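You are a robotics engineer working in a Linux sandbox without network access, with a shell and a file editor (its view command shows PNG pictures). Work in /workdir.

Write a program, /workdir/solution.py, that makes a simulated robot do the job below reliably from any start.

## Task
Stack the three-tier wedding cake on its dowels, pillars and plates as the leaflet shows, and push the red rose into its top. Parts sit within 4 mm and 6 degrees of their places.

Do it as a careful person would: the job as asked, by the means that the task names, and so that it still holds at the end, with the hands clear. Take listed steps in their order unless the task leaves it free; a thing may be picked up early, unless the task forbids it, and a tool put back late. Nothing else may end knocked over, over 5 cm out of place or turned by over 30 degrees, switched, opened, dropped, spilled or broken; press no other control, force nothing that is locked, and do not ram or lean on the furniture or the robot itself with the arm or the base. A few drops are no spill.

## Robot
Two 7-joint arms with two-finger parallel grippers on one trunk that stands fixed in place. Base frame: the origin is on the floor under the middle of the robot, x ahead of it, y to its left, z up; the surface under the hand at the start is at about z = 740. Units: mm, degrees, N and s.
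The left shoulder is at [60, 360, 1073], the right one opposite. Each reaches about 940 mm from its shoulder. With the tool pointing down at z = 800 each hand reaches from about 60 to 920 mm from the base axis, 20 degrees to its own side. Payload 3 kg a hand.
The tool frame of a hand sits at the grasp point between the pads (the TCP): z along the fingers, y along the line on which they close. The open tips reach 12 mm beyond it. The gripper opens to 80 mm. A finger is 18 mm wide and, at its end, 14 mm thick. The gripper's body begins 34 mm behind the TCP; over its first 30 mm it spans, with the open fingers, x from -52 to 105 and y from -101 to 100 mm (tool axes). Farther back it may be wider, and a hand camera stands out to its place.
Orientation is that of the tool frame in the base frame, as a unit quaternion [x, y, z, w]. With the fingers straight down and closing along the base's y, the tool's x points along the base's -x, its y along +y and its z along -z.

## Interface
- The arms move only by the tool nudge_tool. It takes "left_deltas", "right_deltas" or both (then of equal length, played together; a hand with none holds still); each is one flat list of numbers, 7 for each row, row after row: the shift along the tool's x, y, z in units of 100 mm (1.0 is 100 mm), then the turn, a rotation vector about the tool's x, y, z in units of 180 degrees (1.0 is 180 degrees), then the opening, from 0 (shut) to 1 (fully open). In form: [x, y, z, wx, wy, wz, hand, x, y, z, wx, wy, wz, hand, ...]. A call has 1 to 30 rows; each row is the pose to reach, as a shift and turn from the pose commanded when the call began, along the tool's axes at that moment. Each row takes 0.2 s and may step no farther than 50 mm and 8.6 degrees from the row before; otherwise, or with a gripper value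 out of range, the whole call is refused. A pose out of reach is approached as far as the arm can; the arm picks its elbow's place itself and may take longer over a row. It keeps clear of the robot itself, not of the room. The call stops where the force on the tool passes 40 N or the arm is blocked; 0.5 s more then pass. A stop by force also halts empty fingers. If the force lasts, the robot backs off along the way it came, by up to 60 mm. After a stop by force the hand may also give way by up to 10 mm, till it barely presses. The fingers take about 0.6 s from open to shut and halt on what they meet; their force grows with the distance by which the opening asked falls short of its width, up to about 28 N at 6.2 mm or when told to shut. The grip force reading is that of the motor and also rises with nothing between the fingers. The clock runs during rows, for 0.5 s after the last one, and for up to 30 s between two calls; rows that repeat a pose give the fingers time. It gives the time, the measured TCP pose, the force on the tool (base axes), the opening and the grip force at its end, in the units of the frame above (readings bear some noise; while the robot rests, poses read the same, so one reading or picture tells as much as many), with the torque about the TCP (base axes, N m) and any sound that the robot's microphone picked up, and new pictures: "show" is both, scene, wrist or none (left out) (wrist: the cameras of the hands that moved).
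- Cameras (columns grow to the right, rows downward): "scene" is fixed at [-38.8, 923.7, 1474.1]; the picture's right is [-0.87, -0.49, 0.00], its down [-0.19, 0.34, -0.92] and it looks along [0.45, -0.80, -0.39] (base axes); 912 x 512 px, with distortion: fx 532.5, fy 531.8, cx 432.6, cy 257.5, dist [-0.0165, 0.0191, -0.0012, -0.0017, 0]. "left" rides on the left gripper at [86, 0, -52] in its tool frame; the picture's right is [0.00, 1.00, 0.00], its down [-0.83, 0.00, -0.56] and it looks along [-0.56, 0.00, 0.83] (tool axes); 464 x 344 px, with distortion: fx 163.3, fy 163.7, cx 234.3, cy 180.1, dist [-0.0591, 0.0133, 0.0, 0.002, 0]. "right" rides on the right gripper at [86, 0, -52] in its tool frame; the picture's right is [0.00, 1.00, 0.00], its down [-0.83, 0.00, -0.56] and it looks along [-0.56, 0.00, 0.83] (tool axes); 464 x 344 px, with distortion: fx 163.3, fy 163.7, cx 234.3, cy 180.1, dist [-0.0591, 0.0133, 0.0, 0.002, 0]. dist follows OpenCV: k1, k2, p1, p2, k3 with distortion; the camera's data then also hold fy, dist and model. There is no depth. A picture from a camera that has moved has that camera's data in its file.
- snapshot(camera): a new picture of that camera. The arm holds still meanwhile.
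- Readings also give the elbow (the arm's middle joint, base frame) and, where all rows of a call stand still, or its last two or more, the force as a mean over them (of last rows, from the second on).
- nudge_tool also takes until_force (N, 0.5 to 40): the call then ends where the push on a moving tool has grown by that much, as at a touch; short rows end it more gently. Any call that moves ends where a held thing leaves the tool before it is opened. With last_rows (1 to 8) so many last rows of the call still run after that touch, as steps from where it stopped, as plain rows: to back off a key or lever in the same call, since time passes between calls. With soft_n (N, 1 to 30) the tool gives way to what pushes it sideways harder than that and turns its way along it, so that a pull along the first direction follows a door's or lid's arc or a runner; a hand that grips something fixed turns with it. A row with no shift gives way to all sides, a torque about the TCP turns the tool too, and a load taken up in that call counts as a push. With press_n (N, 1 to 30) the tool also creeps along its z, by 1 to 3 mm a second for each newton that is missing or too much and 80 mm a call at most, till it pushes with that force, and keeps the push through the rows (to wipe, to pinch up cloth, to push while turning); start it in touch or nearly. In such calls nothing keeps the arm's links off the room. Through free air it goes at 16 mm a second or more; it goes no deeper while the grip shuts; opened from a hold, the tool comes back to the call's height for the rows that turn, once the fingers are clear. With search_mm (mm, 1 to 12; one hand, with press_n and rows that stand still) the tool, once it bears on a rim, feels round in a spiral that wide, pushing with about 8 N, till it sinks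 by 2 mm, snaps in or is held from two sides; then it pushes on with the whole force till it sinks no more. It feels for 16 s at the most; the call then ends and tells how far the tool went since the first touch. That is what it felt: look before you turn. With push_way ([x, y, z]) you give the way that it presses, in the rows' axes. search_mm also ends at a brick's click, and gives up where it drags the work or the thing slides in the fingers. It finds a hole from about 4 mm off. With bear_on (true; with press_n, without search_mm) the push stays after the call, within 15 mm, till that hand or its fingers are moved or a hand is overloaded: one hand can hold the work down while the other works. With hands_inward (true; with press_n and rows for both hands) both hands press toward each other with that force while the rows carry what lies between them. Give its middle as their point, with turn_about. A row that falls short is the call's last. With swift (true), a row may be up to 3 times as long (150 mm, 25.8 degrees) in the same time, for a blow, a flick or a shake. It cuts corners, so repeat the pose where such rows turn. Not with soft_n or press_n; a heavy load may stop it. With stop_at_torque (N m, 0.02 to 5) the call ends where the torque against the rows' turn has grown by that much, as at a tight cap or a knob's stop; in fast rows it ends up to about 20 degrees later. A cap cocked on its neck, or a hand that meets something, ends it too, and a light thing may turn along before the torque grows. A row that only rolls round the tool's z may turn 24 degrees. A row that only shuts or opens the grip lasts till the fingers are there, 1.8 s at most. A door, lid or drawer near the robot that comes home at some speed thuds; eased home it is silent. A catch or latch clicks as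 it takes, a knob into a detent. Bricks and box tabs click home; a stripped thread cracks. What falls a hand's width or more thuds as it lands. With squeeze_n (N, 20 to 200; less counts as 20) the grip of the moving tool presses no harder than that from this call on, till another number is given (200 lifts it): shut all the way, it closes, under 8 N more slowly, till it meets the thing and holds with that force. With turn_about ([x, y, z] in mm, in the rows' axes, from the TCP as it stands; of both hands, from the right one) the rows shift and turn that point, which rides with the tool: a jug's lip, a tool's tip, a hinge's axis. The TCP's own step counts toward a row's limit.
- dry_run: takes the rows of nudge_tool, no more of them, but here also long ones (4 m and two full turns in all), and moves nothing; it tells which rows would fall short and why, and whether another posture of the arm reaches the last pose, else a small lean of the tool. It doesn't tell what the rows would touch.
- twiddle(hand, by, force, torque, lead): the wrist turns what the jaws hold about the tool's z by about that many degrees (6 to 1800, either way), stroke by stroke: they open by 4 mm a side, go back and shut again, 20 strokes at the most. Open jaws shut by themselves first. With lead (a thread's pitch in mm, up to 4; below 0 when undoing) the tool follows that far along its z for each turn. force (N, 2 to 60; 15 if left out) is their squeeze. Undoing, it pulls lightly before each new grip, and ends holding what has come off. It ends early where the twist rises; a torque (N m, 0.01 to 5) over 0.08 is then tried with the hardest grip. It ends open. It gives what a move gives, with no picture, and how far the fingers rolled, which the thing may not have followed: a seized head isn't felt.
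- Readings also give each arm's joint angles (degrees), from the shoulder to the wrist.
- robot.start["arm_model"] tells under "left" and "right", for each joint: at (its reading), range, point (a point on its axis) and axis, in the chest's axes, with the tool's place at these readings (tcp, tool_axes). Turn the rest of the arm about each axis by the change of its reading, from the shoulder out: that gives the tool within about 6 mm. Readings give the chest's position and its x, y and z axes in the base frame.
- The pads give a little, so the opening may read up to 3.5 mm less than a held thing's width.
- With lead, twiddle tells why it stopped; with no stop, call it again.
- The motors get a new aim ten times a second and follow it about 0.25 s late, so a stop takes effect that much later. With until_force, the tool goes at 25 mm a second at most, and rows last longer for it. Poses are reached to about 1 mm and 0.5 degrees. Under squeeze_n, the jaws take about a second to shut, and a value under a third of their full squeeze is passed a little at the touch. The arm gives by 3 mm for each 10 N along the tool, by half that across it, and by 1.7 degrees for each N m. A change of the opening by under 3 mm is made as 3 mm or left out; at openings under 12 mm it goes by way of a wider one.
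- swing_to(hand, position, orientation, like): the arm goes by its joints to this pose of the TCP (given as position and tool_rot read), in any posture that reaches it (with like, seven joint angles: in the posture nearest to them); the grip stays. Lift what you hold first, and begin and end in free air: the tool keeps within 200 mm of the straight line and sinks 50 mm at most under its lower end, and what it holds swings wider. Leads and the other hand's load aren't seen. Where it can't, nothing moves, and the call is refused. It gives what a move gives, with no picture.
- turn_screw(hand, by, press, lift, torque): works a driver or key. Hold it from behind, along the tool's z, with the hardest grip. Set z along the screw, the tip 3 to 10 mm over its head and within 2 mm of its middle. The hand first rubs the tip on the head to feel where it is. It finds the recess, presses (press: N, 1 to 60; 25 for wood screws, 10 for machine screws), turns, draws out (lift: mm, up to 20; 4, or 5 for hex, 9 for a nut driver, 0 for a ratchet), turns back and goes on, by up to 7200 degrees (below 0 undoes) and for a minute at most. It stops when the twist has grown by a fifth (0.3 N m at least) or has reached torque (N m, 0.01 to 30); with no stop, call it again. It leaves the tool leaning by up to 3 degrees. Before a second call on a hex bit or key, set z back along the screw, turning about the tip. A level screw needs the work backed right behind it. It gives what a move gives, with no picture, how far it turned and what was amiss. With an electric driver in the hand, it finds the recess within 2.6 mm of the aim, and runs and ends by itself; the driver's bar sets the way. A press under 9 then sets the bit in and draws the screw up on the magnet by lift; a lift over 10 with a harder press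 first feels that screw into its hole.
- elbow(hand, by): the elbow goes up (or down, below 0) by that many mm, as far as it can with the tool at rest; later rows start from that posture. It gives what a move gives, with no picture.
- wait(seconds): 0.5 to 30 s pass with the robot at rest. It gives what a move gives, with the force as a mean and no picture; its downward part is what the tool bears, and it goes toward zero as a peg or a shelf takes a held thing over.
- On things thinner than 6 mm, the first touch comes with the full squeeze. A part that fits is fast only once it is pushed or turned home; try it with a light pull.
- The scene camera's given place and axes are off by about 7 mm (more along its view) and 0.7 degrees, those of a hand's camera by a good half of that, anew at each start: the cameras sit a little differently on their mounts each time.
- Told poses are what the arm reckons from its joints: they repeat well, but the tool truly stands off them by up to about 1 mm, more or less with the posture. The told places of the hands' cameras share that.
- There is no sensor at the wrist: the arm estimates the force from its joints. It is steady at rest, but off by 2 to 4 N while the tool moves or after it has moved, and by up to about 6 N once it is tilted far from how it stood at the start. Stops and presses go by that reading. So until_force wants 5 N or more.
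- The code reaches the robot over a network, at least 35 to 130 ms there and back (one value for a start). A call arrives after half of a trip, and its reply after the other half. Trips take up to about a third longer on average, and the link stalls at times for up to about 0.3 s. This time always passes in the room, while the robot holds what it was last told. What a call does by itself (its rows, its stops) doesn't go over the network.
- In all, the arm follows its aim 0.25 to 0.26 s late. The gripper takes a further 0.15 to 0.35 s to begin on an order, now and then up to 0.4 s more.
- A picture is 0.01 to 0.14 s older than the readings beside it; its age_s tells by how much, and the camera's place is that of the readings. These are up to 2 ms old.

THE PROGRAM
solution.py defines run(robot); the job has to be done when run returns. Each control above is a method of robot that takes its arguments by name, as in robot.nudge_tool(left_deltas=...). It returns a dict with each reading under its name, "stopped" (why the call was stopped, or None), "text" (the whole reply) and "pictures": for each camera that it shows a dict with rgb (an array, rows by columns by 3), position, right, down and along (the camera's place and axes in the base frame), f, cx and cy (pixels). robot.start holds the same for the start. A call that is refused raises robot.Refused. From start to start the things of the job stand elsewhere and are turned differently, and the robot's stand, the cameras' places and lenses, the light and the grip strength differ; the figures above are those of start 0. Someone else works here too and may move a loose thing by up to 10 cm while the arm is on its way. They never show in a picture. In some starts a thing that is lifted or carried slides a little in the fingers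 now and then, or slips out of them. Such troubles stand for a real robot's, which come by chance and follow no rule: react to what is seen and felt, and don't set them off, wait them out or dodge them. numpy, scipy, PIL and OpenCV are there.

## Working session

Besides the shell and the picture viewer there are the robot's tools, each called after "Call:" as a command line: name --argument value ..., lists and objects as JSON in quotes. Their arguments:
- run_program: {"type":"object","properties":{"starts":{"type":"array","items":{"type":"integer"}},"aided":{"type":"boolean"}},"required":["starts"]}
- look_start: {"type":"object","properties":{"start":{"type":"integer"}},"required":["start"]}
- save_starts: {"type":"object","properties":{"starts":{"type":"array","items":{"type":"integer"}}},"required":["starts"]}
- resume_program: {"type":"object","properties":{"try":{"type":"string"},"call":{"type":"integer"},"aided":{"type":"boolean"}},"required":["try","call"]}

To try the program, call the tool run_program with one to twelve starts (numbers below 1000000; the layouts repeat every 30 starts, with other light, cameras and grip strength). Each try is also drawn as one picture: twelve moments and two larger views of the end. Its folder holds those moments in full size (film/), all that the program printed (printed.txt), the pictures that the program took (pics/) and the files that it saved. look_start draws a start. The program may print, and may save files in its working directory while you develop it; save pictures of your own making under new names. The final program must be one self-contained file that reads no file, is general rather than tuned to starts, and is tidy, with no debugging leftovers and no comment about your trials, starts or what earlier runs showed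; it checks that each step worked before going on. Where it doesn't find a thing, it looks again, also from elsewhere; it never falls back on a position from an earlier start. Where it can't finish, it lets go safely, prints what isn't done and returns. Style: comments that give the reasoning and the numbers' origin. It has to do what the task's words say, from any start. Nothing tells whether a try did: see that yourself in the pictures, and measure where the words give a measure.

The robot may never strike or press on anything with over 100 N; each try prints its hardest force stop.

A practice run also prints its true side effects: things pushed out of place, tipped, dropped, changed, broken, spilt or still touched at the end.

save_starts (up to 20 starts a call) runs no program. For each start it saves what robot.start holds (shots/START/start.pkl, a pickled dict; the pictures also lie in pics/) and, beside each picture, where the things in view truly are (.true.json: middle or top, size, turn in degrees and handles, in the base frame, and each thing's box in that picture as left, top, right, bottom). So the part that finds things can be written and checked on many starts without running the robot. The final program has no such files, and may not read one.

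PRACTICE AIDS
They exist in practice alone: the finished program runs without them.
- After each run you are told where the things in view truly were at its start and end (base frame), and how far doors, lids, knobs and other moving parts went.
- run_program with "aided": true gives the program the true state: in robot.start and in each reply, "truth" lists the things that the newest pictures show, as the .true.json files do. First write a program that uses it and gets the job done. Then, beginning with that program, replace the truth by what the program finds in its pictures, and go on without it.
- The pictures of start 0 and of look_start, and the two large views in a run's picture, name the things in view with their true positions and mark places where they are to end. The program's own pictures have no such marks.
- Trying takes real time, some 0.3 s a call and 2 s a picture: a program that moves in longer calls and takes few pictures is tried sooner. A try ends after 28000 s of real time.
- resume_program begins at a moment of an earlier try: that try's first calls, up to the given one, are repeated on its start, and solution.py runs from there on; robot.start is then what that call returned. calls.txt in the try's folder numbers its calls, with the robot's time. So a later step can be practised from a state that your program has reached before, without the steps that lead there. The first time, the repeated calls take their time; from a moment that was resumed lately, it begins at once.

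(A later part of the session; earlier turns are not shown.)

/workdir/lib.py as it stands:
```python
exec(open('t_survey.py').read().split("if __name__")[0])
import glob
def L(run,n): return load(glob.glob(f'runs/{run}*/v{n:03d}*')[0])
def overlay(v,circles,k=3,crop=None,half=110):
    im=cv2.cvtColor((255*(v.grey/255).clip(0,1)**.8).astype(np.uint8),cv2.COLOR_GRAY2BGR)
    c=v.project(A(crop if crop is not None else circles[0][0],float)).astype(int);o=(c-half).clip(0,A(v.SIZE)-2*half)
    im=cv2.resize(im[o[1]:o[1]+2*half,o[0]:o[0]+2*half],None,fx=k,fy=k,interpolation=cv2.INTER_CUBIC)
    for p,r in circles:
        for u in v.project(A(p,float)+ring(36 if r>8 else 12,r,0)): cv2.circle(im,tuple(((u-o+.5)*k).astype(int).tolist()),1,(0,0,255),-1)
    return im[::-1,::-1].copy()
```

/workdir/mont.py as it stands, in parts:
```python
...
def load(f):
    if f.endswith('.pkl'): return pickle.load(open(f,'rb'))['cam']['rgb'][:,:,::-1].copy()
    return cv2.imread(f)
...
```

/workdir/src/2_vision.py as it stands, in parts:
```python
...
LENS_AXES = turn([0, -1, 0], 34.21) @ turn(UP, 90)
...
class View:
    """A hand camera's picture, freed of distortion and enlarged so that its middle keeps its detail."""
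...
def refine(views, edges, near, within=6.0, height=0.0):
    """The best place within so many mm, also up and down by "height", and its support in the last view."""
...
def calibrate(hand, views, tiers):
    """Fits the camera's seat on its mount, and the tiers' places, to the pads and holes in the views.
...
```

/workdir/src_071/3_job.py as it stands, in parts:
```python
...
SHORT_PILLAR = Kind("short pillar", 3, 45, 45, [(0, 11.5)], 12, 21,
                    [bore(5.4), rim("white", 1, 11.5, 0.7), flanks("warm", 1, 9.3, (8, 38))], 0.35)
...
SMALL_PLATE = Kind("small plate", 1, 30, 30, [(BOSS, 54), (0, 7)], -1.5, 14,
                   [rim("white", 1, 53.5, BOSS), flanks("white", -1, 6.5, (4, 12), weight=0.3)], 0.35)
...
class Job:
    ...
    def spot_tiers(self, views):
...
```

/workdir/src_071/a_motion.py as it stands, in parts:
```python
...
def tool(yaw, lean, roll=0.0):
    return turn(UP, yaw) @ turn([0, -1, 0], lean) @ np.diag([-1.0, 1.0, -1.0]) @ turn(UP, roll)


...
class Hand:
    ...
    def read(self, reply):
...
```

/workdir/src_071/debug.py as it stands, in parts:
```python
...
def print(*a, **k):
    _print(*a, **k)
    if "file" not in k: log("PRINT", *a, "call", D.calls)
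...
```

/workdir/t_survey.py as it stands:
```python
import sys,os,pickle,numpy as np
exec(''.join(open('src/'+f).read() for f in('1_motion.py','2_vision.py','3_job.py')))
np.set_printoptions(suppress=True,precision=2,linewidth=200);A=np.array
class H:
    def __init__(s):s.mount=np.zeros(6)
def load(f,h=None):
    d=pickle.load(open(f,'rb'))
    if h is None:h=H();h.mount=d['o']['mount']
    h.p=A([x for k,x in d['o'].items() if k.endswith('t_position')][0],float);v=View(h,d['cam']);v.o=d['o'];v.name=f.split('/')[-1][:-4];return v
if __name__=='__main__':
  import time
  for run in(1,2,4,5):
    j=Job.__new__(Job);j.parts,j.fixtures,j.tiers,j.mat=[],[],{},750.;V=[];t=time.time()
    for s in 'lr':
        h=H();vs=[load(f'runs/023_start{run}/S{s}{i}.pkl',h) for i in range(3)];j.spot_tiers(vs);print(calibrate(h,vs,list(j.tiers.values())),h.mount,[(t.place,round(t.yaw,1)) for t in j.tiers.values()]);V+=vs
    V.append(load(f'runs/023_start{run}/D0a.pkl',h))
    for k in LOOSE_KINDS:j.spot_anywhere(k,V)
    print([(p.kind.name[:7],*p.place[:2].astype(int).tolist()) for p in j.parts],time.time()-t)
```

View /workdir/mh.png

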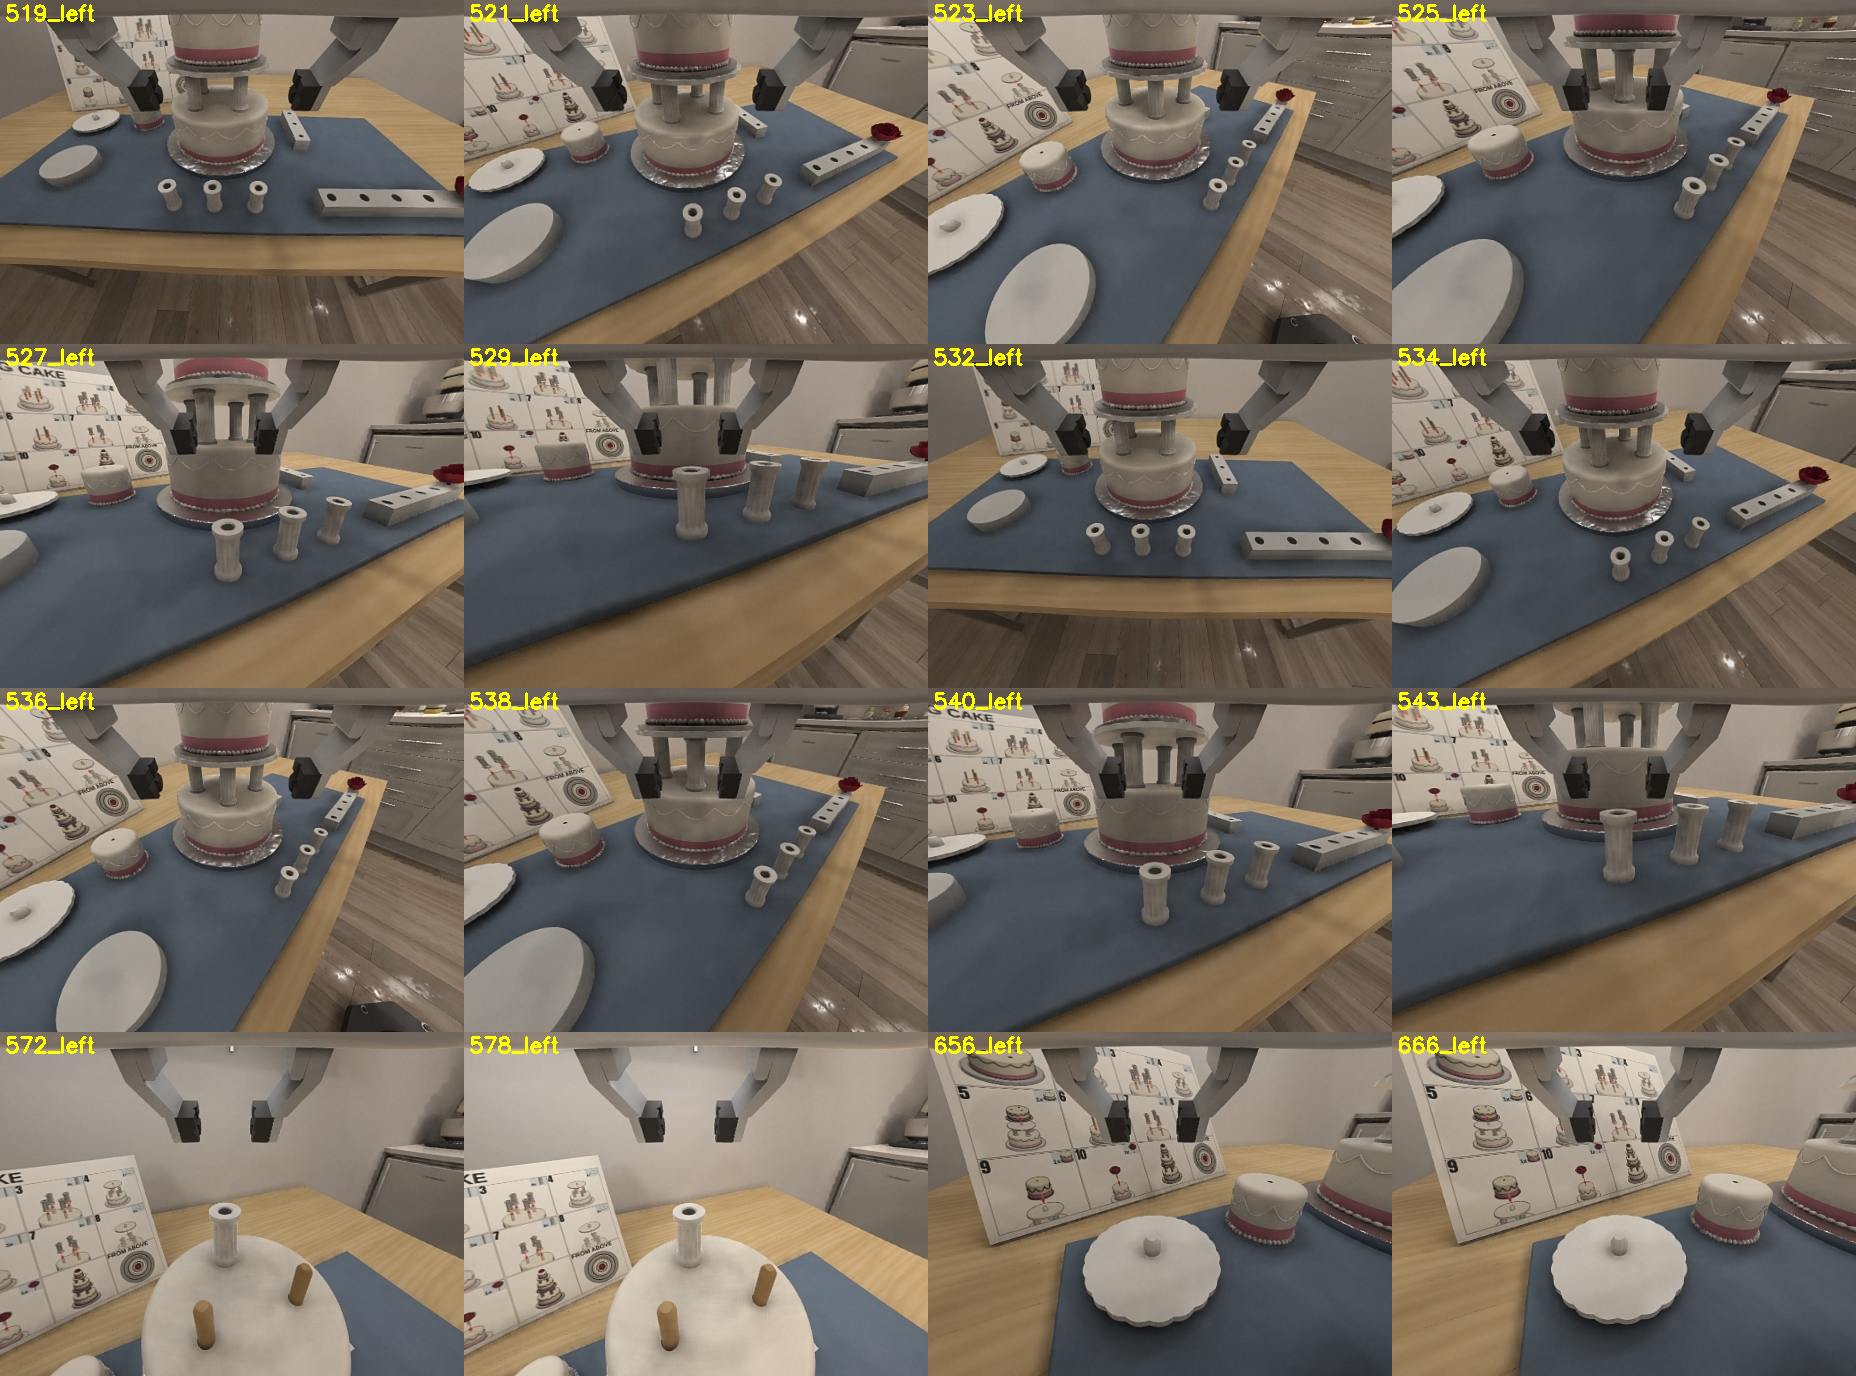

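```bash
cd /workdir && python3 - <<'E'
exec(open('lib.py').read())
for f in sorted(glob.glob('runs/072_start131/v00[1-8]*'))[::2]:
    v=load(f); print(v.tool.T@(A(pickle.load(open(f,'rb'))['cam']['position'])-v.tcp))
E
cat > t_131.py <<'E'
exec(open('lib.py').read())
import json
v=load(glob.glob('runs/072_start131/v001*')[0]); TOLD=v.tool.T@(A(pickle.load(open(glob.glob('runs/072_start131/v001*')[0],'rb'))['cam']['position'])-v.tcp)
def pic(f,h):
    c=json.load(open(f[:-4]+'.json')); c['rgb']=cv2.imread(f)[...,::-1]
    ax=A([c['right'],c['down'],c['along']]).T
    h.p=A(c['position'])-ax@LENS_AXES.T@TOLD
    return View(h,c)
if __name__=='__main__':
    d='runs/071_start131/pics/'; F=sorted(glob.glob(d+'*.png'))[3:]
    j=Job.__new__(Job);j.parts,j.fixtures,j.tiers,j.mat=[],[],{},750.;hs={}
    for s,fs in (('left',F[:4]),('right',F[4:8])):
        h=hs[s]=H();vs=[pic(f,h) for f in fs];j.spot_tiers(vs);print(calibrate(h,vs,list(j.tiers.values())),h.mount,[t.place for t in j.tiers.values()])
    mat=np.mean([t.place[2]+.7-t.kind.top for t in j.tiers.values()]); print('mat',mat)
    P=lambda n:pic(d+'%d_left.png'%n,hs['left'])
    for m in (mat,750.):
      for a,b,c,k,xy in ((511,513,516,SHORT_PILLAR,(630,110)),(525,527,529,SHORT_PILLAR,(630,110)),(538,540,543,SHORT_PILLAR,(630,110)),(654,656,None,SMALL_PLATE,(860,375)),(664,666,669,SMALL_PLATE,(860,375))):
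        t=A([*xy,m+k.top]); p,f=refine([P(a),P(b)],k.edges,t,8.); p2,f2=refine([P(a),P(b)],k.edges,t,8.,1.5)
        s='%.1f %s inspect %s %.2f  free %s %.2f'%(m,a,p-t,f,p2-t,f2)
        if c:
            q,g=refine([P(c)],k.edges,p,3.); q2,g2=refine([P(c)],k.edges,p,3.,1.5); s+='  last %s %.2f free %s %.2f'%(q-p,g,q2-p,g2)
        print(s)
E
python3 t_131.py
```

```text
[ 86.12  -0.18 -51.81]
[ 85.62   0.04 -50.62]
[ 87.    -0.73 -51.34]
[ 86.86  -0.72 -51.62]
True [-2.76 -1.09  2.7  -0.09  0.37  0.03] [array([794.88,  48.91, 839.89]), array([699.57, 318.57, 842.36])]
True [-0.39 -0.37 -1.63 -0.39 -0.15  0.05] [array([794.44,  48.58, 842.02]), array([700.14, 318.26, 844.38])]
mat 750.9018416179172
750.9 511 inspect [-1.35  0.3   0.  ] 0.83  free [ 0.   -1.   -2.15] 0.91  last [-5.45  1.5   0.  ] 0.71 free [ 0.7  -0.85 -1.85] 0.80
750.9 525 inspect [-1.3  0.2  0. ] 0.82  free [ 0.15 -1.15 -2.5 ] 0.91  last [-5.45  1.5   0.  ] 0.73 free [-0.85 -0.35 -1.5 ] 0.80
750.9 538 inspect [-1.    0.15  0.  ] 0.81  free [ 0.35 -1.2  -2.35] 0.90  last [-5.45  1.3   0.  ] 0.73 free [-0.7  -0.65 -1.5 ] 0.78
750.9 654 inspect [-1.2  -1.55  0.  ] 0.73  free [-0.15 -1.5  -2.35] 0.87
750.9 664 inspect [-1.65 -2.2   0.  ] 0.60  free [ 0.   -1.65 -2.5 ] 0.87  last [-0.35  1.5   0.  ] 0.40 free [ 2.15  0.65 -2.5 ] 0.82
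750.0 511 inspect [-0.85 -0.35  0.  ] 0.89  free [ 0.15 -1.   -1.35] 0.91  last [-3.45  1.15  0.  ] 0.80 free [ 0.2 -0.2 -1. ] 0.81
750.0 525 inspect [-0.85 -0.2   0.  ] 0.87  free [ 0.   -1.15 -1.5 ] 0.91  last [-3.5  1.   0. ] 0.80 free [ 0.35 -0.5  -1.  ] 0.80
750.0 538 inspect [-0.5  -0.35  0.  ] 0.86  free [ 0.35 -1.15 -1.5 ] 0.90  last [-3.65  1.    0.  ] 0.78 free [-1.05 -0.15 -0.65] 0.78
750.0 654 inspect [-1.   -1.35  0.  ] 0.85  free [-0.15 -1.5  -1.35] 0.87
750.0 664 inspect [-1.15 -1.5   0.  ] 0.85  free [-0.15 -1.5  -1.5 ] 0.88  last [-4.8   2.15  0.  ] 0.50 free [ 1.65 -0.15 -1.65] 0.82
```

```bash
cd /workdir && cmp solution.py final_071.py && echo same && wc -l solution.py src/*.py && diff -r src src_071 && echo srcsame
```

```text
same
  1296 solution.py
   253 src/1_motion.py
   239 src/2_vision.py
   804 src/3_job.py
   153 src/a_motion.py
    11 src/dbg.py
   142 src/debug.py
   166 src/m2.py
   115 src/v2.py
  3179 total
srcsame
```

```bash
cd /workdir && cat src/3_job.py
```

```text
# ----------------------------------------------------------------------------------------- parts

# The parts' sizes, as measured on them. top: height of its top over the mat as it is laid out;
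# shape: cylinders that enclose it, as drop and radius; grip: how far under its top the TCP goes;
# width: what the fingers close on; edges: how it looks; least: the support that counts as seen.
class Kind(namedtuple("Kind", "name count top length shape grip width edges least holes", defaults=[None] * 5)):
    @property
    def radius(self):
        return max(radius for _, radius in self.shape)


# A tier's holes, what goes into and onto them, and how far a dowel that is home sticks out.
Holes = namedtuple("Holes", "count ring bore dowel pillar plate stick_out")

TABLE, MAT, RACK = 740.0, 10.0, 28.0  # the table's told height; the mat on it; the racks on the mat
STAND = 46.0  # the radius of the stand on which the middle tier waits
BOSS, PLATE = 14.0, 5.0  # a plate's boss and the plate itself, from the pillars up

# The upper part of a long dowel counts for more, since that is what a short one lacks. The dark gap
# around a dowel's foot looks like wood, which makes the foot 1 mm wider.
LONG_DOWEL = Kind("long dowel", 4, 124, 120, [(0, 6)], 10, 12,
                  [flanks("wood", 1, 6, (3, 38), weight=1.5), flanks("wood", 1, 6, (40, 92)),
                   foot("wood", 1, 7, 96)], 0.55)
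SHORT_DOWEL = Kind("short dowel", 3, 90, 86, [(0, 4.5)], 9, 9,
                   [flanks("wood", 1, 4.5, (3, 58), weight=2), foot("wood", 1, 5.5, 62)], 0.55)
LONG_PILLAR = Kind("long pillar", 4, 60, 60, [(0, 14)], 12, 25.5,
                   [bore(6.9), rim("white", 1, 14, 0.7), flanks("warm", 1, 11.5, (10, 50))], 0.35)
SHORT_PILLAR = Kind("short pillar", 3, 45, 45, [(0, 11.5)], 12, 21,
                    [bore(5.4), rim("white", 1, 11.5, 0.7), flanks("warm", 1, 9.3, (8, 38))], 0.35)
# The fingertips reach 15 mm under the TCP, so they take all of a boss with the TCP just above it.
LARGE_PLATE = Kind("large plate", 1, 30, 30, [(BOSS, 82), (0, 7)], -1.5, 14,
                   [rim("white", 1, 81, BOSS), flanks("white", -1, 6.5, (4, 12), weight=0.3)], 0.35)
SMALL_PLATE = Kind("small plate", 1, 30, 30, [(BOSS, 54), (0, 7)], -1.5, 14,
                   [rim("white", 1, 53.5, BOSS), flanks("white", -1, 6.5, (4, 12), weight=0.3)], 0.35)
# The top tier is taken as deep as the palm allows. In the fingers, its pink ribbon shows its height.
ROSE_HOLE = bore(2.5)
TOP_TIER = Kind("top tier", 1, 55.5, 55.5, [(0, 34)], 17, 66, [ROSE_HOLE, rim("white", 1, 32, 3)], 0.45)
RIBBON, RIBBON_FLANKS = [foot("red", -1, 33, 39.5), foot("red", 1, 33, 50.5)], flanks("red", 1, 33, (42, 48))
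# The rose is taken so high that the fingertips stay 7 mm off the cake when its head is home.
ROSE = Kind("rose", 1, 63, 60, [(0, 23)], 11, 44, [ball("red", 1, 23, 18.5)], 0.5)
ROSE_HEAD, ROSE_STEM = 33.0, [flanks("white", -1, 2, (45, 55))]
BOTTOM_TIER = Kind("bottom tier", 1, 92, 92, [(0, 91), (88, 115)],
                   holes=Holes(4, 52, 6.3, LONG_DOWEL, LONG_PILLAR, LARGE_PLATE, 45))
MIDDLE_TIER = Kind("middle tier", 1, 94, 72, [(0, 65), (68, 76.5)],
                   holes=Holes(3, 34, 4.7, SHORT_DOWEL, SHORT_PILLAR, SMALL_PLATE, 30))
# The silver board mirrors dark things here and there, but is still warmer than the blue mat.
BOARD = [foot(layer, 1, MIDDLE_TIER.radius, 69) for layer in ("white", "warm")]
# The order in which they are sought: the plainest first, since what is found keeps the others out.
LOOSE_KINDS = [LONG_DOWEL, SHORT_DOWEL, LONG_PILLAR, SHORT_PILLAR, LARGE_PLATE, SMALL_PLATE, TOP_TIER, ROSE]


def half_chord(kind):
    """How far from a round part's middle the two spread fingers of the fork meet its rim."""
    return np.sqrt(kind.radius ** 2 - (FORK_GAP / 2) ** 2)


class Part:
    def __init__(self, kind, place, yaw=0.0):
        self.kind, self.place, self.yaw = kind, place, yaw  # place: the middle of its top
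        self.loose = True
        self.filled = {}  # of a tier: the kind of part that stands uppermost at each hole

    def posts(self):
        return [(*self.place[:2], self.place[2] - drop, radius) for drop, radius in self.kind.shape]

    def holes(self):
        return ring(self.kind.holes.count, self.kind.holes.ring, self.yaw)

    def edges_at(self, index, kind):
        """Of a tier: what shows with that kind at this hole. A pillar is white on white but for its bore."""
        holes, at = self.kind.holes, self.holes()[index]
        if kind is holes.dowel:
            return [flanks("wood", 1, kind.radius, (4 - holes.stick_out, -3), at, 0.6),
                    foot("wood", 1, holes.bore, 0, at, 0.4)]
        if kind is holes.pillar:
            return [kind.edges[0]._replace(at=at + kind.length * UP)]
        return [bore(holes.bore, at=at)]

    def edges(self):
        """Of a tier: what shows at all its holes, as they are filled."""
        return [edge for index in range(self.kind.holes.count) for edge in self.edges_at(index, self.filled.get(index))]


# ------------------------------------------------------------------------------------------- job

YAWS = np.arange(-90, 91, 7.5)
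HOVER = TIP + 5  # with the TCP this much more than a part's length up, it clears however far it has slid
# Where to feel for a hole, along the hand's heading and across it. The chamfers take up 2 mm, and
# the fingers centre a part across, so the error along the heading is the likely one.
FEEL = [(0, 0), (1.8, 0), (-1.8, 0), (0, 1.8), (0, -1.8), (3.6, 0), (-3.6, 0),
        (2.4, 2.4), (-2.4, -2.4), (2.4, -2.4), (-2.4, 2.4)]
SAG = np.array([0.6, 0.0, 0.0])  # by so much the outstretched arm sets things down beyond its aim
# TCP, yaw, lean and roll from which the left hand sees its half of the table; the right one mirrors
# them. The first sees the near things from the side, and the last turns the camera for calibration.
STATIONS = [((595, 200, 975), -10, 10, 0), ((696, 246, 950), -10, -8, 0), ((741, 0, 960), -28, 8, 0),
            ((778, 198, 955), -25, 25, -90)]
# Yaw and lean of each hand under the middle tier's board: as nearly facing as both arms reach. The
# board sticks on the left's flatter fingers and slides on the right's, so it keeps its place.
FORK = {"left": (-97, 55), "right": (66, 42)}
FORK_GAP = 56.0  # wide for a steady seat, yet the fingers still get well under the board's rim
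# How far they go under it. Any deeper, the sloping fingertips would come within 2 mm of the mat.
FORK_DEPTH = 7.0
# The hands do not quite face each other, so the board turns by 3 degrees as it slides off them.
FORK_TWIST = 3.0


class Job:
    def __init__(self, robot):
        self.robot = robot
        self.hands = self.left, self.right = Hand(robot, "left"), Hand(robot, "right")
        self.mat = TABLE + MAT
        self.parts, self.fixtures, self.tiers = [], [], {}
        self.far = 0.0  # how far ahead parts have been found
        self.axis = None  # the bottom tier's middle, as surveyed
        self.way_back = None  # how to set down what the hands hold

    # ------------------------------------------------------------------------------ getting about

    def other(self, hand):
        return self.right if hand is self.left else self.left

    def posts(self):
        """All that is in the way. The leaflet stands behind the parts, so beyond them counts as a wall."""
        wall = [(self.far + 15 + 5000, 0, self.mat + 230, 5000)] if self.far else []
        standing = [part for part in self.parts if part not in (self.left.load, self.right.load)]
        return np.reshape(wall + self.fixtures + [post for part in standing for post in part.posts()], (-1, 4))

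    def travel(self, hand, p, R):
        """Up, across and down, no higher than it takes to clear everything by 20 mm."""
        (p0, R0), posts = hand.aim, self.posts()
        count = 2 + int(apart(p, p0) / 25 + angle_between(R0, R) / 15)
        for z in np.arange(min(p0[2], p[2]), self.mat + 600, 10):
            up, over = hand.drawn_in(lifted(p0, max(p0[2], z)), R0), hand.drawn_in(lifted(p, max(p[2], z)), R)
            if all(hand.room_to_pass(*pose, posts) >= 20 for pose in [up] + between(up, over, count)[::-1]):
                break
        go({hand: [up, over, (p, R)]})

    def park(self, hand):
        """Out to its own side and short of the table's things, with the camera clear of the trunk."""
        spot = np.array([480.0, 380.0 * hand.sign, self.mat + 330])
        if np.linalg.norm(hand.p - spot) > 5:
            self.travel(hand, spot, tool(0, 5))

    def snap(self, hand):
        return View(hand, self.robot.snapshot(camera=hand.side)["pictures"][hand.side])

    def clear_above(self, hand, p, R):
        posts = self.posts()
        while hand.room_to_pass(p, R, posts) < 20:
            p = p + 10 * UP
        return p

    def within_reach(self, hand, p, R):
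        """This pose, raised clear of everything and drawn in towards the shoulder if need be."""
        while hand.spare_reach(self.clear_above(hand, p, R), R) < 5 and apart(p, hand.shoulder) > 400:
            p = p - 15 * heading(hand.natural_yaw(p))
        return self.clear_above(hand, p, R), R

    def look(self, hand, p, R):
        self.travel(hand, self.clear_above(hand, p, R), R)
        return self.snap(hand)

    def watch(self, hand, target):
        """A picture from the hand's own side, level with the target; any nearer, the arms would meet."""
        hand.opening, yaw = 80.0, -45 * hand.sign
        R = tool(yaw, 30)
        return self.look(hand, target - 300 * heading(yaw) - R @ LENS, R)

    # ------------------------------------------------------------------------------------ finding

    def tour(self, hand):
        """Pictures from all the stations, raised where the stack has grown into them."""
        self.park(self.other(hand))
        self.park(hand)
        # Each round leaves the elbow a little lower, which in the end would run the shoulder into its stop.
        hand.read(self.robot.elbow(hand=hand.side, by=200))
        hand.opening, hand.aim, views = 80.0, (hand.p, hand.R), []
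        for (x, y, z), yaw, lean, roll in STATIONS:
            p, R = np.array([x, y * hand.sign, z], float), tool(yaw * hand.sign, lean, roll * hand.sign)
            if hand.spare_reach(self.clear_above(hand, p, R), R) > 0:
                views.append(self.look(hand, p, R))
        return views

    def nearest(self, spot):
        return min(self.hands, key=lambda hand: apart(spot, hand.shoulder))

    def around(self, hand, spot):
        """Pictures of a spot from three sides, high enough to show all within 130 mm of it."""
        self.park(self.other(hand))
        hand.opening, views, yaw = 80.0, [], hand.natural_yaw(spot)
        for side in (-1, 0, 1):
            p, R = spot + 135 * UP + 90 * side * heading(yaw + 90), tool(yaw - 25 * side, 12)
            views.append(self.look(hand, *self.within_reach(hand, p, R)))
        return views

    def spot_tiers(self, views):
        for kind in (BOTTOM_TIER, MIDDLE_TIER):
            found = [seen for seen in (hole_pattern(view, kind.holes, self.mat + kind.top) for view in views) if seen]
            if found and kind.name not in self.tiers:
                # The sighting nearest to all the others is no chance pattern.
                middles = np.array([middle for middle, _ in found])
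                self.tiers[kind.name] = Part(kind, *min(found, key=lambda seen: apart(middles, seen[0]).sum()))
                self.parts.append(self.tiers[kind.name])

    def missing(self, kind):
        return kind.count - sum(part.kind is kind for part in self.parts)

    def spot(self, kind, views, middle, halves):
        """Adds the missing parts of a kind that at least two of the views show in this area."""
        places = grid(lifted(middle, self.mat + kind.top), (*halves, 0), 3.0)
        for part in self.parts:
            places = places[apart(places, part.place) > max(part.kind.radius + kind.radius - 4, 18)]
        fits = np.sort([support(view, kind.edges, places, 2.5) for view in views], 0)[-2:].mean(0)
        while self.missing(kind) and fits.max() > kind.least:
            best = places[np.argmax(fits)]
            fits[apart(places, best) < 2 * kind.radius + 15] = 0
            self.parts.append(Part(kind, best))
            self.far = max(self.far, best[0] + kind.radius)
            if kind.top > kind.length:
                self.fixtures.append((*best[:2], self.mat + RACK, 28))

    def spot_anywhere(self, kind, views):
        """From the table's front edge to the end of the arms' reach."""
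        self.spot(kind, views, np.array([750.0, 0.0]), (200, 480))

    def survey(self):
        self.parts, self.fixtures, self.tiers, self.far, views = [], [], {}, 0.0, []
        for hand in self.hands:
            own = self.tour(hand)
            self.spot_tiers(own)
            tiers = list(self.tiers.values())
            if not tiers:
                raise Setback("no tier shows from the %s" % hand.side)
            if not calibrate(hand, own, tiers):
                own += self.around(hand, min(tiers, key=lambda tier: apart(tier.place, hand.shoulder)).place)
                if not calibrate(hand, own, tiers):
                    raise Setback("the %s camera's pictures do not agree" % hand.side)
            views += own
        if len(self.tiers) < 2:
            raise Setback("a tier is missing")
        for tier in self.tiers.values():
            # A hole's dark begins this far down its chamfer.
            tier.place = tier.place + 0.7 * UP
            self.far = max(self.far, tier.place[0] + tier.kind.radius)
            if tier.kind.top > tier.kind.length:
                self.fixtures.append((*tier.place - tier.kind.length * UP, STAND))
        self.mat = np.mean([tier.place[2] - tier.kind.top for tier in self.tiers.values()])
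        self.axis = self.tiers[BOTTOM_TIER.name].place
        for kind in LOOSE_KINDS:
            self.spot_anywhere(kind, views)

    def search(self, kind, spots=()):
        """Looks for a missing part around these spots, and then all over the table."""
        for spot in spots:
            if self.missing(kind):
                spot = lifted(spot, self.mat + kind.top)
                self.spot(kind, self.around(self.nearest(spot), spot), spot, (130, 130))
        for hand in self.hands:
            if self.missing(kind):
                self.spot_anywhere(kind, self.tour(hand))

    def look_for(self, part, *spots):
        """Forgets where a part was and finds it anew."""
        self.parts.remove(part)
        self.search(part.kind, [part.place, *spots])

    def look_for_tier(self, tier):
        """Finds a tier that has been shoved by up to 110 mm; all that is stacked with it has gone along."""
        views = self.around(self.nearest(tier.place), tier.place)
        place, twist = tier.place, 0.0
        for reach, step, turns in ((110, 2.5, np.arange(-15, 16, 3)), (3, 0.5, np.arange(-2, 2.1, 0.5))):
            places, twists = grid(place, (reach, reach, 0), step), twist + turns
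< truncated lines 273-520 >
...ng(yaw + 90), tool(yaw - 15 * side, 30))
                 for side in (1, -1)]
        views = [self.snap(hand)] + [self.look(hand, *pose) for pose in sides]
        # From so flat an angle, 2 mm of error in the seat's height look like 3 mm of distance.
        views = [view for view in views if shows(view, within + 3)]
        # A part that has toppled along the line of sight still looks upright from that one side.
        if len(views) >= 2:
            return views[0]
        # It may well be there, only askew, so the hands have to keep clear of the seat all the same.
        self.fixtures += part.posts()
        self.look_for(part)
        if self.missing(part.kind):
            raise GiveUp("the %s is neither at its place nor on the table" % part.kind.name)
        raise Setback("the %s did not stay at its place" % part.kind.name)

    # -------------------------------------------------------------------------------------- steps

    def fit_dowel_or_pillar(self, tier, kind, index):
        if tier.filled.get(index) is kind:
            return
        holes = tier.kind.holes
        entry, top = (0, holes.stick_out) if kind is holes.dowel else (holes.stick_out, kind.length)
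        at = tier.holes()[index]
        part, hand, lean, first, yaw = self.plan(kind, tier.place + at + top * UP)
        self.pick(hand, part, lean, first)
        self.carry(hand, tier.place + at + entry * UP, tool(yaw, lean))
        view = self.snap(hand)
        self.measure_grip(hand, view, [brim("white", -1, kind.radius)])
        self.measure_tier(tier, view)
        self.feel_in(hand, self.centre(tier) + at + entry * UP)
        self.seat(hand, self.centre(tier) + at + top * UP)
        view = self.confirm(hand, part, tier.edges_at(index, kind), tier.place, 0.65)
        tier.filled[index] = kind
        self.measure_tier(tier, view)

    def fit_all(self, tier, role):
        """The farthest hole first, so that the camera and the palm never pass over what is done."""
        tier = self.tiers[tier.name]
        kind = getattr(tier.kind.holes, role)
        stock = np.mean([part.place for part in self.parts if part.kind is kind] or [tier.place], 0)
        for index in np.argsort(-apart(tier.place + tier.holes(), self.nearest(stock).shoulder)):
            self.persist(self.fit_dowel_or_pillar, tier, kind, index)

    def peg_yaw(self, view, holes, tips):
        """The turn of the pegs whose tips hang around this point, and its support."""
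        yaws = np.arange(0, 360 / holes.count, 0.5)
        places = grid(tips - 2 * UP, (1.5, 1.5, 4.5), 1.5)
        turned = [[flanks("white", -1, 0.75 * holes.bore, (-8, -3), at) for at in ring(holes.count, holes.ring, yaw)]
                  for yaw in yaws]
        fits = [support(view, edges, places, 0.0, 0.6).max() for edges in turned]
        return yaws[np.argmax(fits)], max(fits)

    def fit_plate(self, tier):
        """The pegs do not show from above, so the other hand watches while this one turns them in line."""
        tier = self.tiers[tier.name]
        holes, kind = tier.kind.holes, tier.kind.holes.plate
        entry = self.centre(tier) + holes.pillar.length * UP
        seat = entry + (PLATE + BOSS) * UP
        part, hand, lean, first, yaw = self.plan(kind, seat, turning=0.2)
        self.pick(hand, part, lean, first)
        self.carry(hand, entry, tool(yaw, lean))
        period, natural, tips = 360 / holes.count, hand.natural_yaw(seat), entry + (HOVER + hand.grip) * UP
        for _ in range(5):
            pegs, fit = self.peg_yaw(self.watch(self.other(hand), tips + 5 * UP), holes, tips)
            # Where pegs hide each other, a small turn shows them better.
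            error = wrap(tier.yaw - pegs, period) if fit > 0.25 else 15
            # For a large turn, any peg may go to any pillar, so the hand takes the yaw that suits it best.
            yaw = yaw + error if abs(error) < 5 else natural + wrap(yaw + error - natural, period)
            hand.move(hand.aim[0], tool(yaw, lean))
            if abs(error) < 1.6:
                break
        else:
            raise Setback("the pegs of the %s cannot be made out" % kind.name)
        # The pegs are only 11 mm long.
        self.feel_in(hand, entry, depth=9.0)
        self.seat(hand, seat)
        self.confirm(hand, part, kind.edges, seat, 0.2)

    def placed(self, kind):
        return next(part for part in self.parts if part.kind is kind)

    def fork_pose(self, hand, middle, depth, twist=0.0, aside=0.0):
        """The hand with its fingertips "depth" inside the board's rim and their upper edge at middle's height.

        The hand is upturned, so that its camera is above the fingers and out of the table's way.
        """
        yaw, lean = np.add(FORK[hand.side], (twist, 0))
        R = tool(yaw, lean, 180)
        return middle + (depth - half_chord(MIDDLE_TIER)) * heading(yaw) + aside * heading(yaw + 90) - R @ [9, 0, 12], R

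    def fork(self, middles, shift, depth, step, twist=0.0):
        """Both hands to where their sloping fingers bear the board's rim, shifted from these places."""
        slopes = {hand: np.tan(np.radians(FORK[hand.side][1])) for hand in self.hands}
        go({hand: [self.fork_pose(hand, middle + shift - depth / slopes[hand] * UP, depth, twist)]
            for hand, middle in middles.items()}, step=step)

    def enter_fork(self, tier, plate):
        """Turns both hands over beside the tier; returns where each one's camera has the board's middle."""
        self.park(self.right)
        self.way_back, middles = self.leave_fork, {}
        for hand in self.hands:
            yaw, lean = FORK[hand.side]
            hand.opening = FORK_GAP
            p, R = self.fork_pose(hand, tier.place + 40 * UP, -15)
            # The camera sweeps round with the roll, so it is done high up and away from the tier.
            self.travel(hand, lifted(p - 65 * heading(yaw), self.mat + 270), tool(yaw, lean))
            hand.roll(-180 * hand.sign)
            if hand is self.left:
                # This hand sets the board's place, and it measures both ends of the way with the same errors.
                view = self.look(hand, *self.fork_pose(hand, plate.place + 60 * UP, -15))
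                place, fit = refine([view], LARGE_PLATE.edges, plate.place, 4.0)
                if fit < 0.8 * LARGE_PLATE.least:
                    self.let_go()
                    self.look_for_tier(self.tiers[BOTTOM_TIER.name])
                    raise Setback("the large plate is no longer where it was")
                plate.place = place
            self.measure_tier(tier, self.look(hand, p, R))
            middles[hand] = tier.place - MIDDLE_TIER.length * UP
        return middles

    def carry_on_fork(self, tier, middles, way):
        """Slides the fingers under the board, which overhangs its stand, and brings it over the boss."""
        trail = []

        def stage(*move):
            trail.append(move)
            self.fork(middles, *move)

        def retrace():
            while trail:
                self.fork(middles, *trail.pop())
            self.leave_fork()

        # Each stage: the board's shift, the fingers' depth under its rim, and the length of a row.
        self.way_back = retrace
        stage(23 * UP, -6, 25)
        stage(-7 * UP, -6, 8)
        stage(0 * UP, FORK_DEPTH, 4)
        stage(14 * UP, FORK_DEPTH, 3)
        # From this close the holes are out of view, but the board's rim shows well against the mat.
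        if refine([self.snap(self.left)], BOARD, tier.place + 12 * UP, 3.0)[1] < 0.3:
            raise Setback("the middle tier's board does not lie on the fingers")
        # At 41 mm over the plate the fingertips pass its rim with room to spare; at 23 mm the socket is
        # just above the boss.
        stage(78 * UP, FORK_DEPTH, 10)
        stage((way[2] + 41) * UP, FORK_DEPTH, 15)
        stage(way + 41 * UP, FORK_DEPTH, 15)
        stage(way + 23 * UP, FORK_DEPTH, 5, FORK_TWIST)
        self.way_back = self.leave_fork

    def slip_off_fork(self, seats):
        """One hand after the other backs out, 1.5 mm over the plate, and the board slides down its fingers.

        The right hand goes first, so that the left holds the board in place while the boss enters. The
        right also edges aside, which offsets the push of its slanting fingers across the left's line.
        """
        overhang = half_chord(LARGE_PLATE) - half_chord(MIDDLE_TIER)
        for hand in (self.right, self.left):
            lean = np.radians(FORK[hand.side][1])
            for depth, step in ((7, 1.5), (5, 1.5), (3, 1.5), (1, 1.5), (-3, 1.5), (-20, 8)):
                # The finger, 18 mm wide, stands on its lower edge over the plate or leans over its rim.
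                rise = 1.5 + min(18 * np.sin(lean), (overhang + max(depth, -3)) * np.tan(lean))
                aside = min(3.0, 0.5 * (9 - depth)) if hand is self.right else 0.0
                p, R = self.fork_pose(hand, seats[hand] + rise * UP, depth, FORK_TWIST, aside)
                hand.attempt(p, R, step=step, hold=2)
        play({hand: [self.fork_pose(hand, seat + 125 * UP, -40)] for hand, seat in seats.items()})

    def leave_fork(self):
        """Turns the hands back, high up on their own sides, where the wrists have the range for it."""
        for hand in self.hands:
            if (hand.R @ LENS)[2] > 60:
                spot = np.array([640.0, 200.0 * hand.sign, self.mat + 340])
                self.travel(hand, spot, tool(0.8 * FORK[hand.side][0], 46, 180))
                hand.roll(180 * hand.sign)
            self.park(hand)
        self.way_back = None

    def sits(self, tier, views):
        """Whether a view shows the tier's holes where they belong; if so, takes its place and turn from it."""
        for view in views:
            seen = hole_pattern(view, tier.kind.holes, tier.place[2])
            if seen and apart(seen[0], tier.place) < 4:
                tier.place, tier.yaw = seen
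                return True
        return False

    def fit_middle_tier(self):
        tier, plate = self.tiers[MIDDLE_TIER.name], self.placed(LARGE_PLATE)
        if not tier.loose:
            return
        middles = self.enter_fork(tier, plate)
        way = plate.place - BOSS * UP - middles[self.left]
        self.carry_on_fork(tier, middles, way)
        self.slip_off_fork({hand: middle + way for hand, middle in middles.items()})
        tier.place, tier.loose = middles[self.left] + way + MIDDLE_TIER.length * UP, False
        views = [self.snap(hand) for hand in self.hands]
        self.leave_fork()
        if not self.sits(tier, views) and not self.sits(tier, self.around(self.left, tier.place)):
            raise GiveUp("the middle tier does not sit on its boss")

    def fit_top_tier(self):
        plate = self.placed(SMALL_PLATE)
        seat = plate.place + (TOP_TIER.length - BOSS) * UP
        part, hand, lean, first, yaw = self.plan(TOP_TIER, seat, turning=0.2)
        self.pick(hand, part, lean, first)
        self.carry(hand, plate.place, tool(yaw, lean))
        if self.measure_grip(hand, self.snap(hand), RIBBON) < 0.12:
            raise Setback("the top tier does not show in the fingers")
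        # No feeling about: the socket's funnel takes up 5 mm, and it grips the boss well enough to pull
        # the plate off its pillars if the tier were raised again.
        self.seat(hand, seat)
        self.confirm(hand, part, [ROSE_HOLE], seat, 0.5)

    def sight_stem(self, hand):
        """Where to aim the rose, whose round head lets the stem tip in the fingers.

        Stem and tier are measured in the same two pictures, so the cameras' errors drop out. The hole
        is seen at too flat an angle to give its distance; the ribbon, seen from the side, gives that.
        """
        tier, held = self.placed(TOP_TIER), hand.p + hand.grip * UP
        views = [self.watch(self.other(hand), tier.place + HOVER * UP), self.snap(hand)]
        hole, _ = refine(views, [ROSE_HOLE, RIBBON_FLANKS], tier.place, height=3.0)
        if support(views[1], [ROSE_HOLE], hole[None]) < 0.4:
            raise Setback("the hole in the top tier does not show")
        tier.place = lifted(hole, tier.place[2])
        stem, _ = refine(views, ROSE_STEM, held, 8.0)
        return tier.place - (stem - held) * all(support(view, ROSE_STEM, stem[None]) > 0.35 for view in views)

    def fit_rose(self):
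        tier = self.placed(TOP_TIER)
        part, hand, lean, first, yaw = self.plan(ROSE, tier.place + ROSE_HEAD * UP)
        self.pick(hand, part, lean, first)
        self.carry(hand, tier.place, tool(yaw, lean))
        self.measure_grip(hand, self.snap(hand), ROSE.edges)
        self.feel_in(hand, self.sight_stem(hand))
        # The head is pushed 2 mm beyond its seat, to which the tier yields with about 1 N.
        self.seat(hand, tier.place + ROSE_HEAD * UP, short=-2.0)
        # The petals make no true ball, which puts their outline up to 3 mm off.
        self.confirm(hand, part, ROSE.edges, part.place, 0.3, within=6.5)

    def persist(self, step, *args):
        for _ in range(5):
            try:
                self.let_go()
                return step(*args)
            except (Setback, self.robot.Refused) as trouble:
                print("Setback: %s" % trouble)
        raise GiveUp("five attempts failed")

    def let_go(self):
        if self.way_back:
            self.way_back()

    def stand_back(self):
        """Sets down whatever is held and takes both hands away from the cake."""
        for action, *args in ((self.let_go,), (self.park, self.left), (self.park, self.right)):
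            try:
                action(*args)
            except (Setback, self.robot.Refused) as trouble:
                print("Setback: %s" % trouble)

    def steps(self):
        return [("survey of the table", self.persist, self.survey),
                ("long dowels", self.fit_all, BOTTOM_TIER, "dowel"),
                ("long pillars", self.fit_all, BOTTOM_TIER, "pillar"),
                ("large plate", self.persist, self.fit_plate, BOTTOM_TIER),
                ("middle tier", self.persist, self.fit_middle_tier),
                ("short dowels", self.fit_all, MIDDLE_TIER, "dowel"),
                ("short pillars", self.fit_all, MIDDLE_TIER, "pillar"),
                ("small plate", self.persist, self.fit_plate, MIDDLE_TIER),
                ("top tier", self.persist, self.fit_top_tier),
                ("rose", self.persist, self.fit_rose)]


def run(robot):
    job = Job(robot)
    steps = job.steps()
    for number, (name, step, *args) in enumerate(steps):
        try:
            step(*args)
        except Exception as trouble:  # whatever it is, the hands still have to come clear
            print("Gave up: %s. Not done: %s." % (trouble, ", ".join(name for name, *_ in steps[number:])))
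            break
        print("Done: %s" % name)
    job.stand_back()
```

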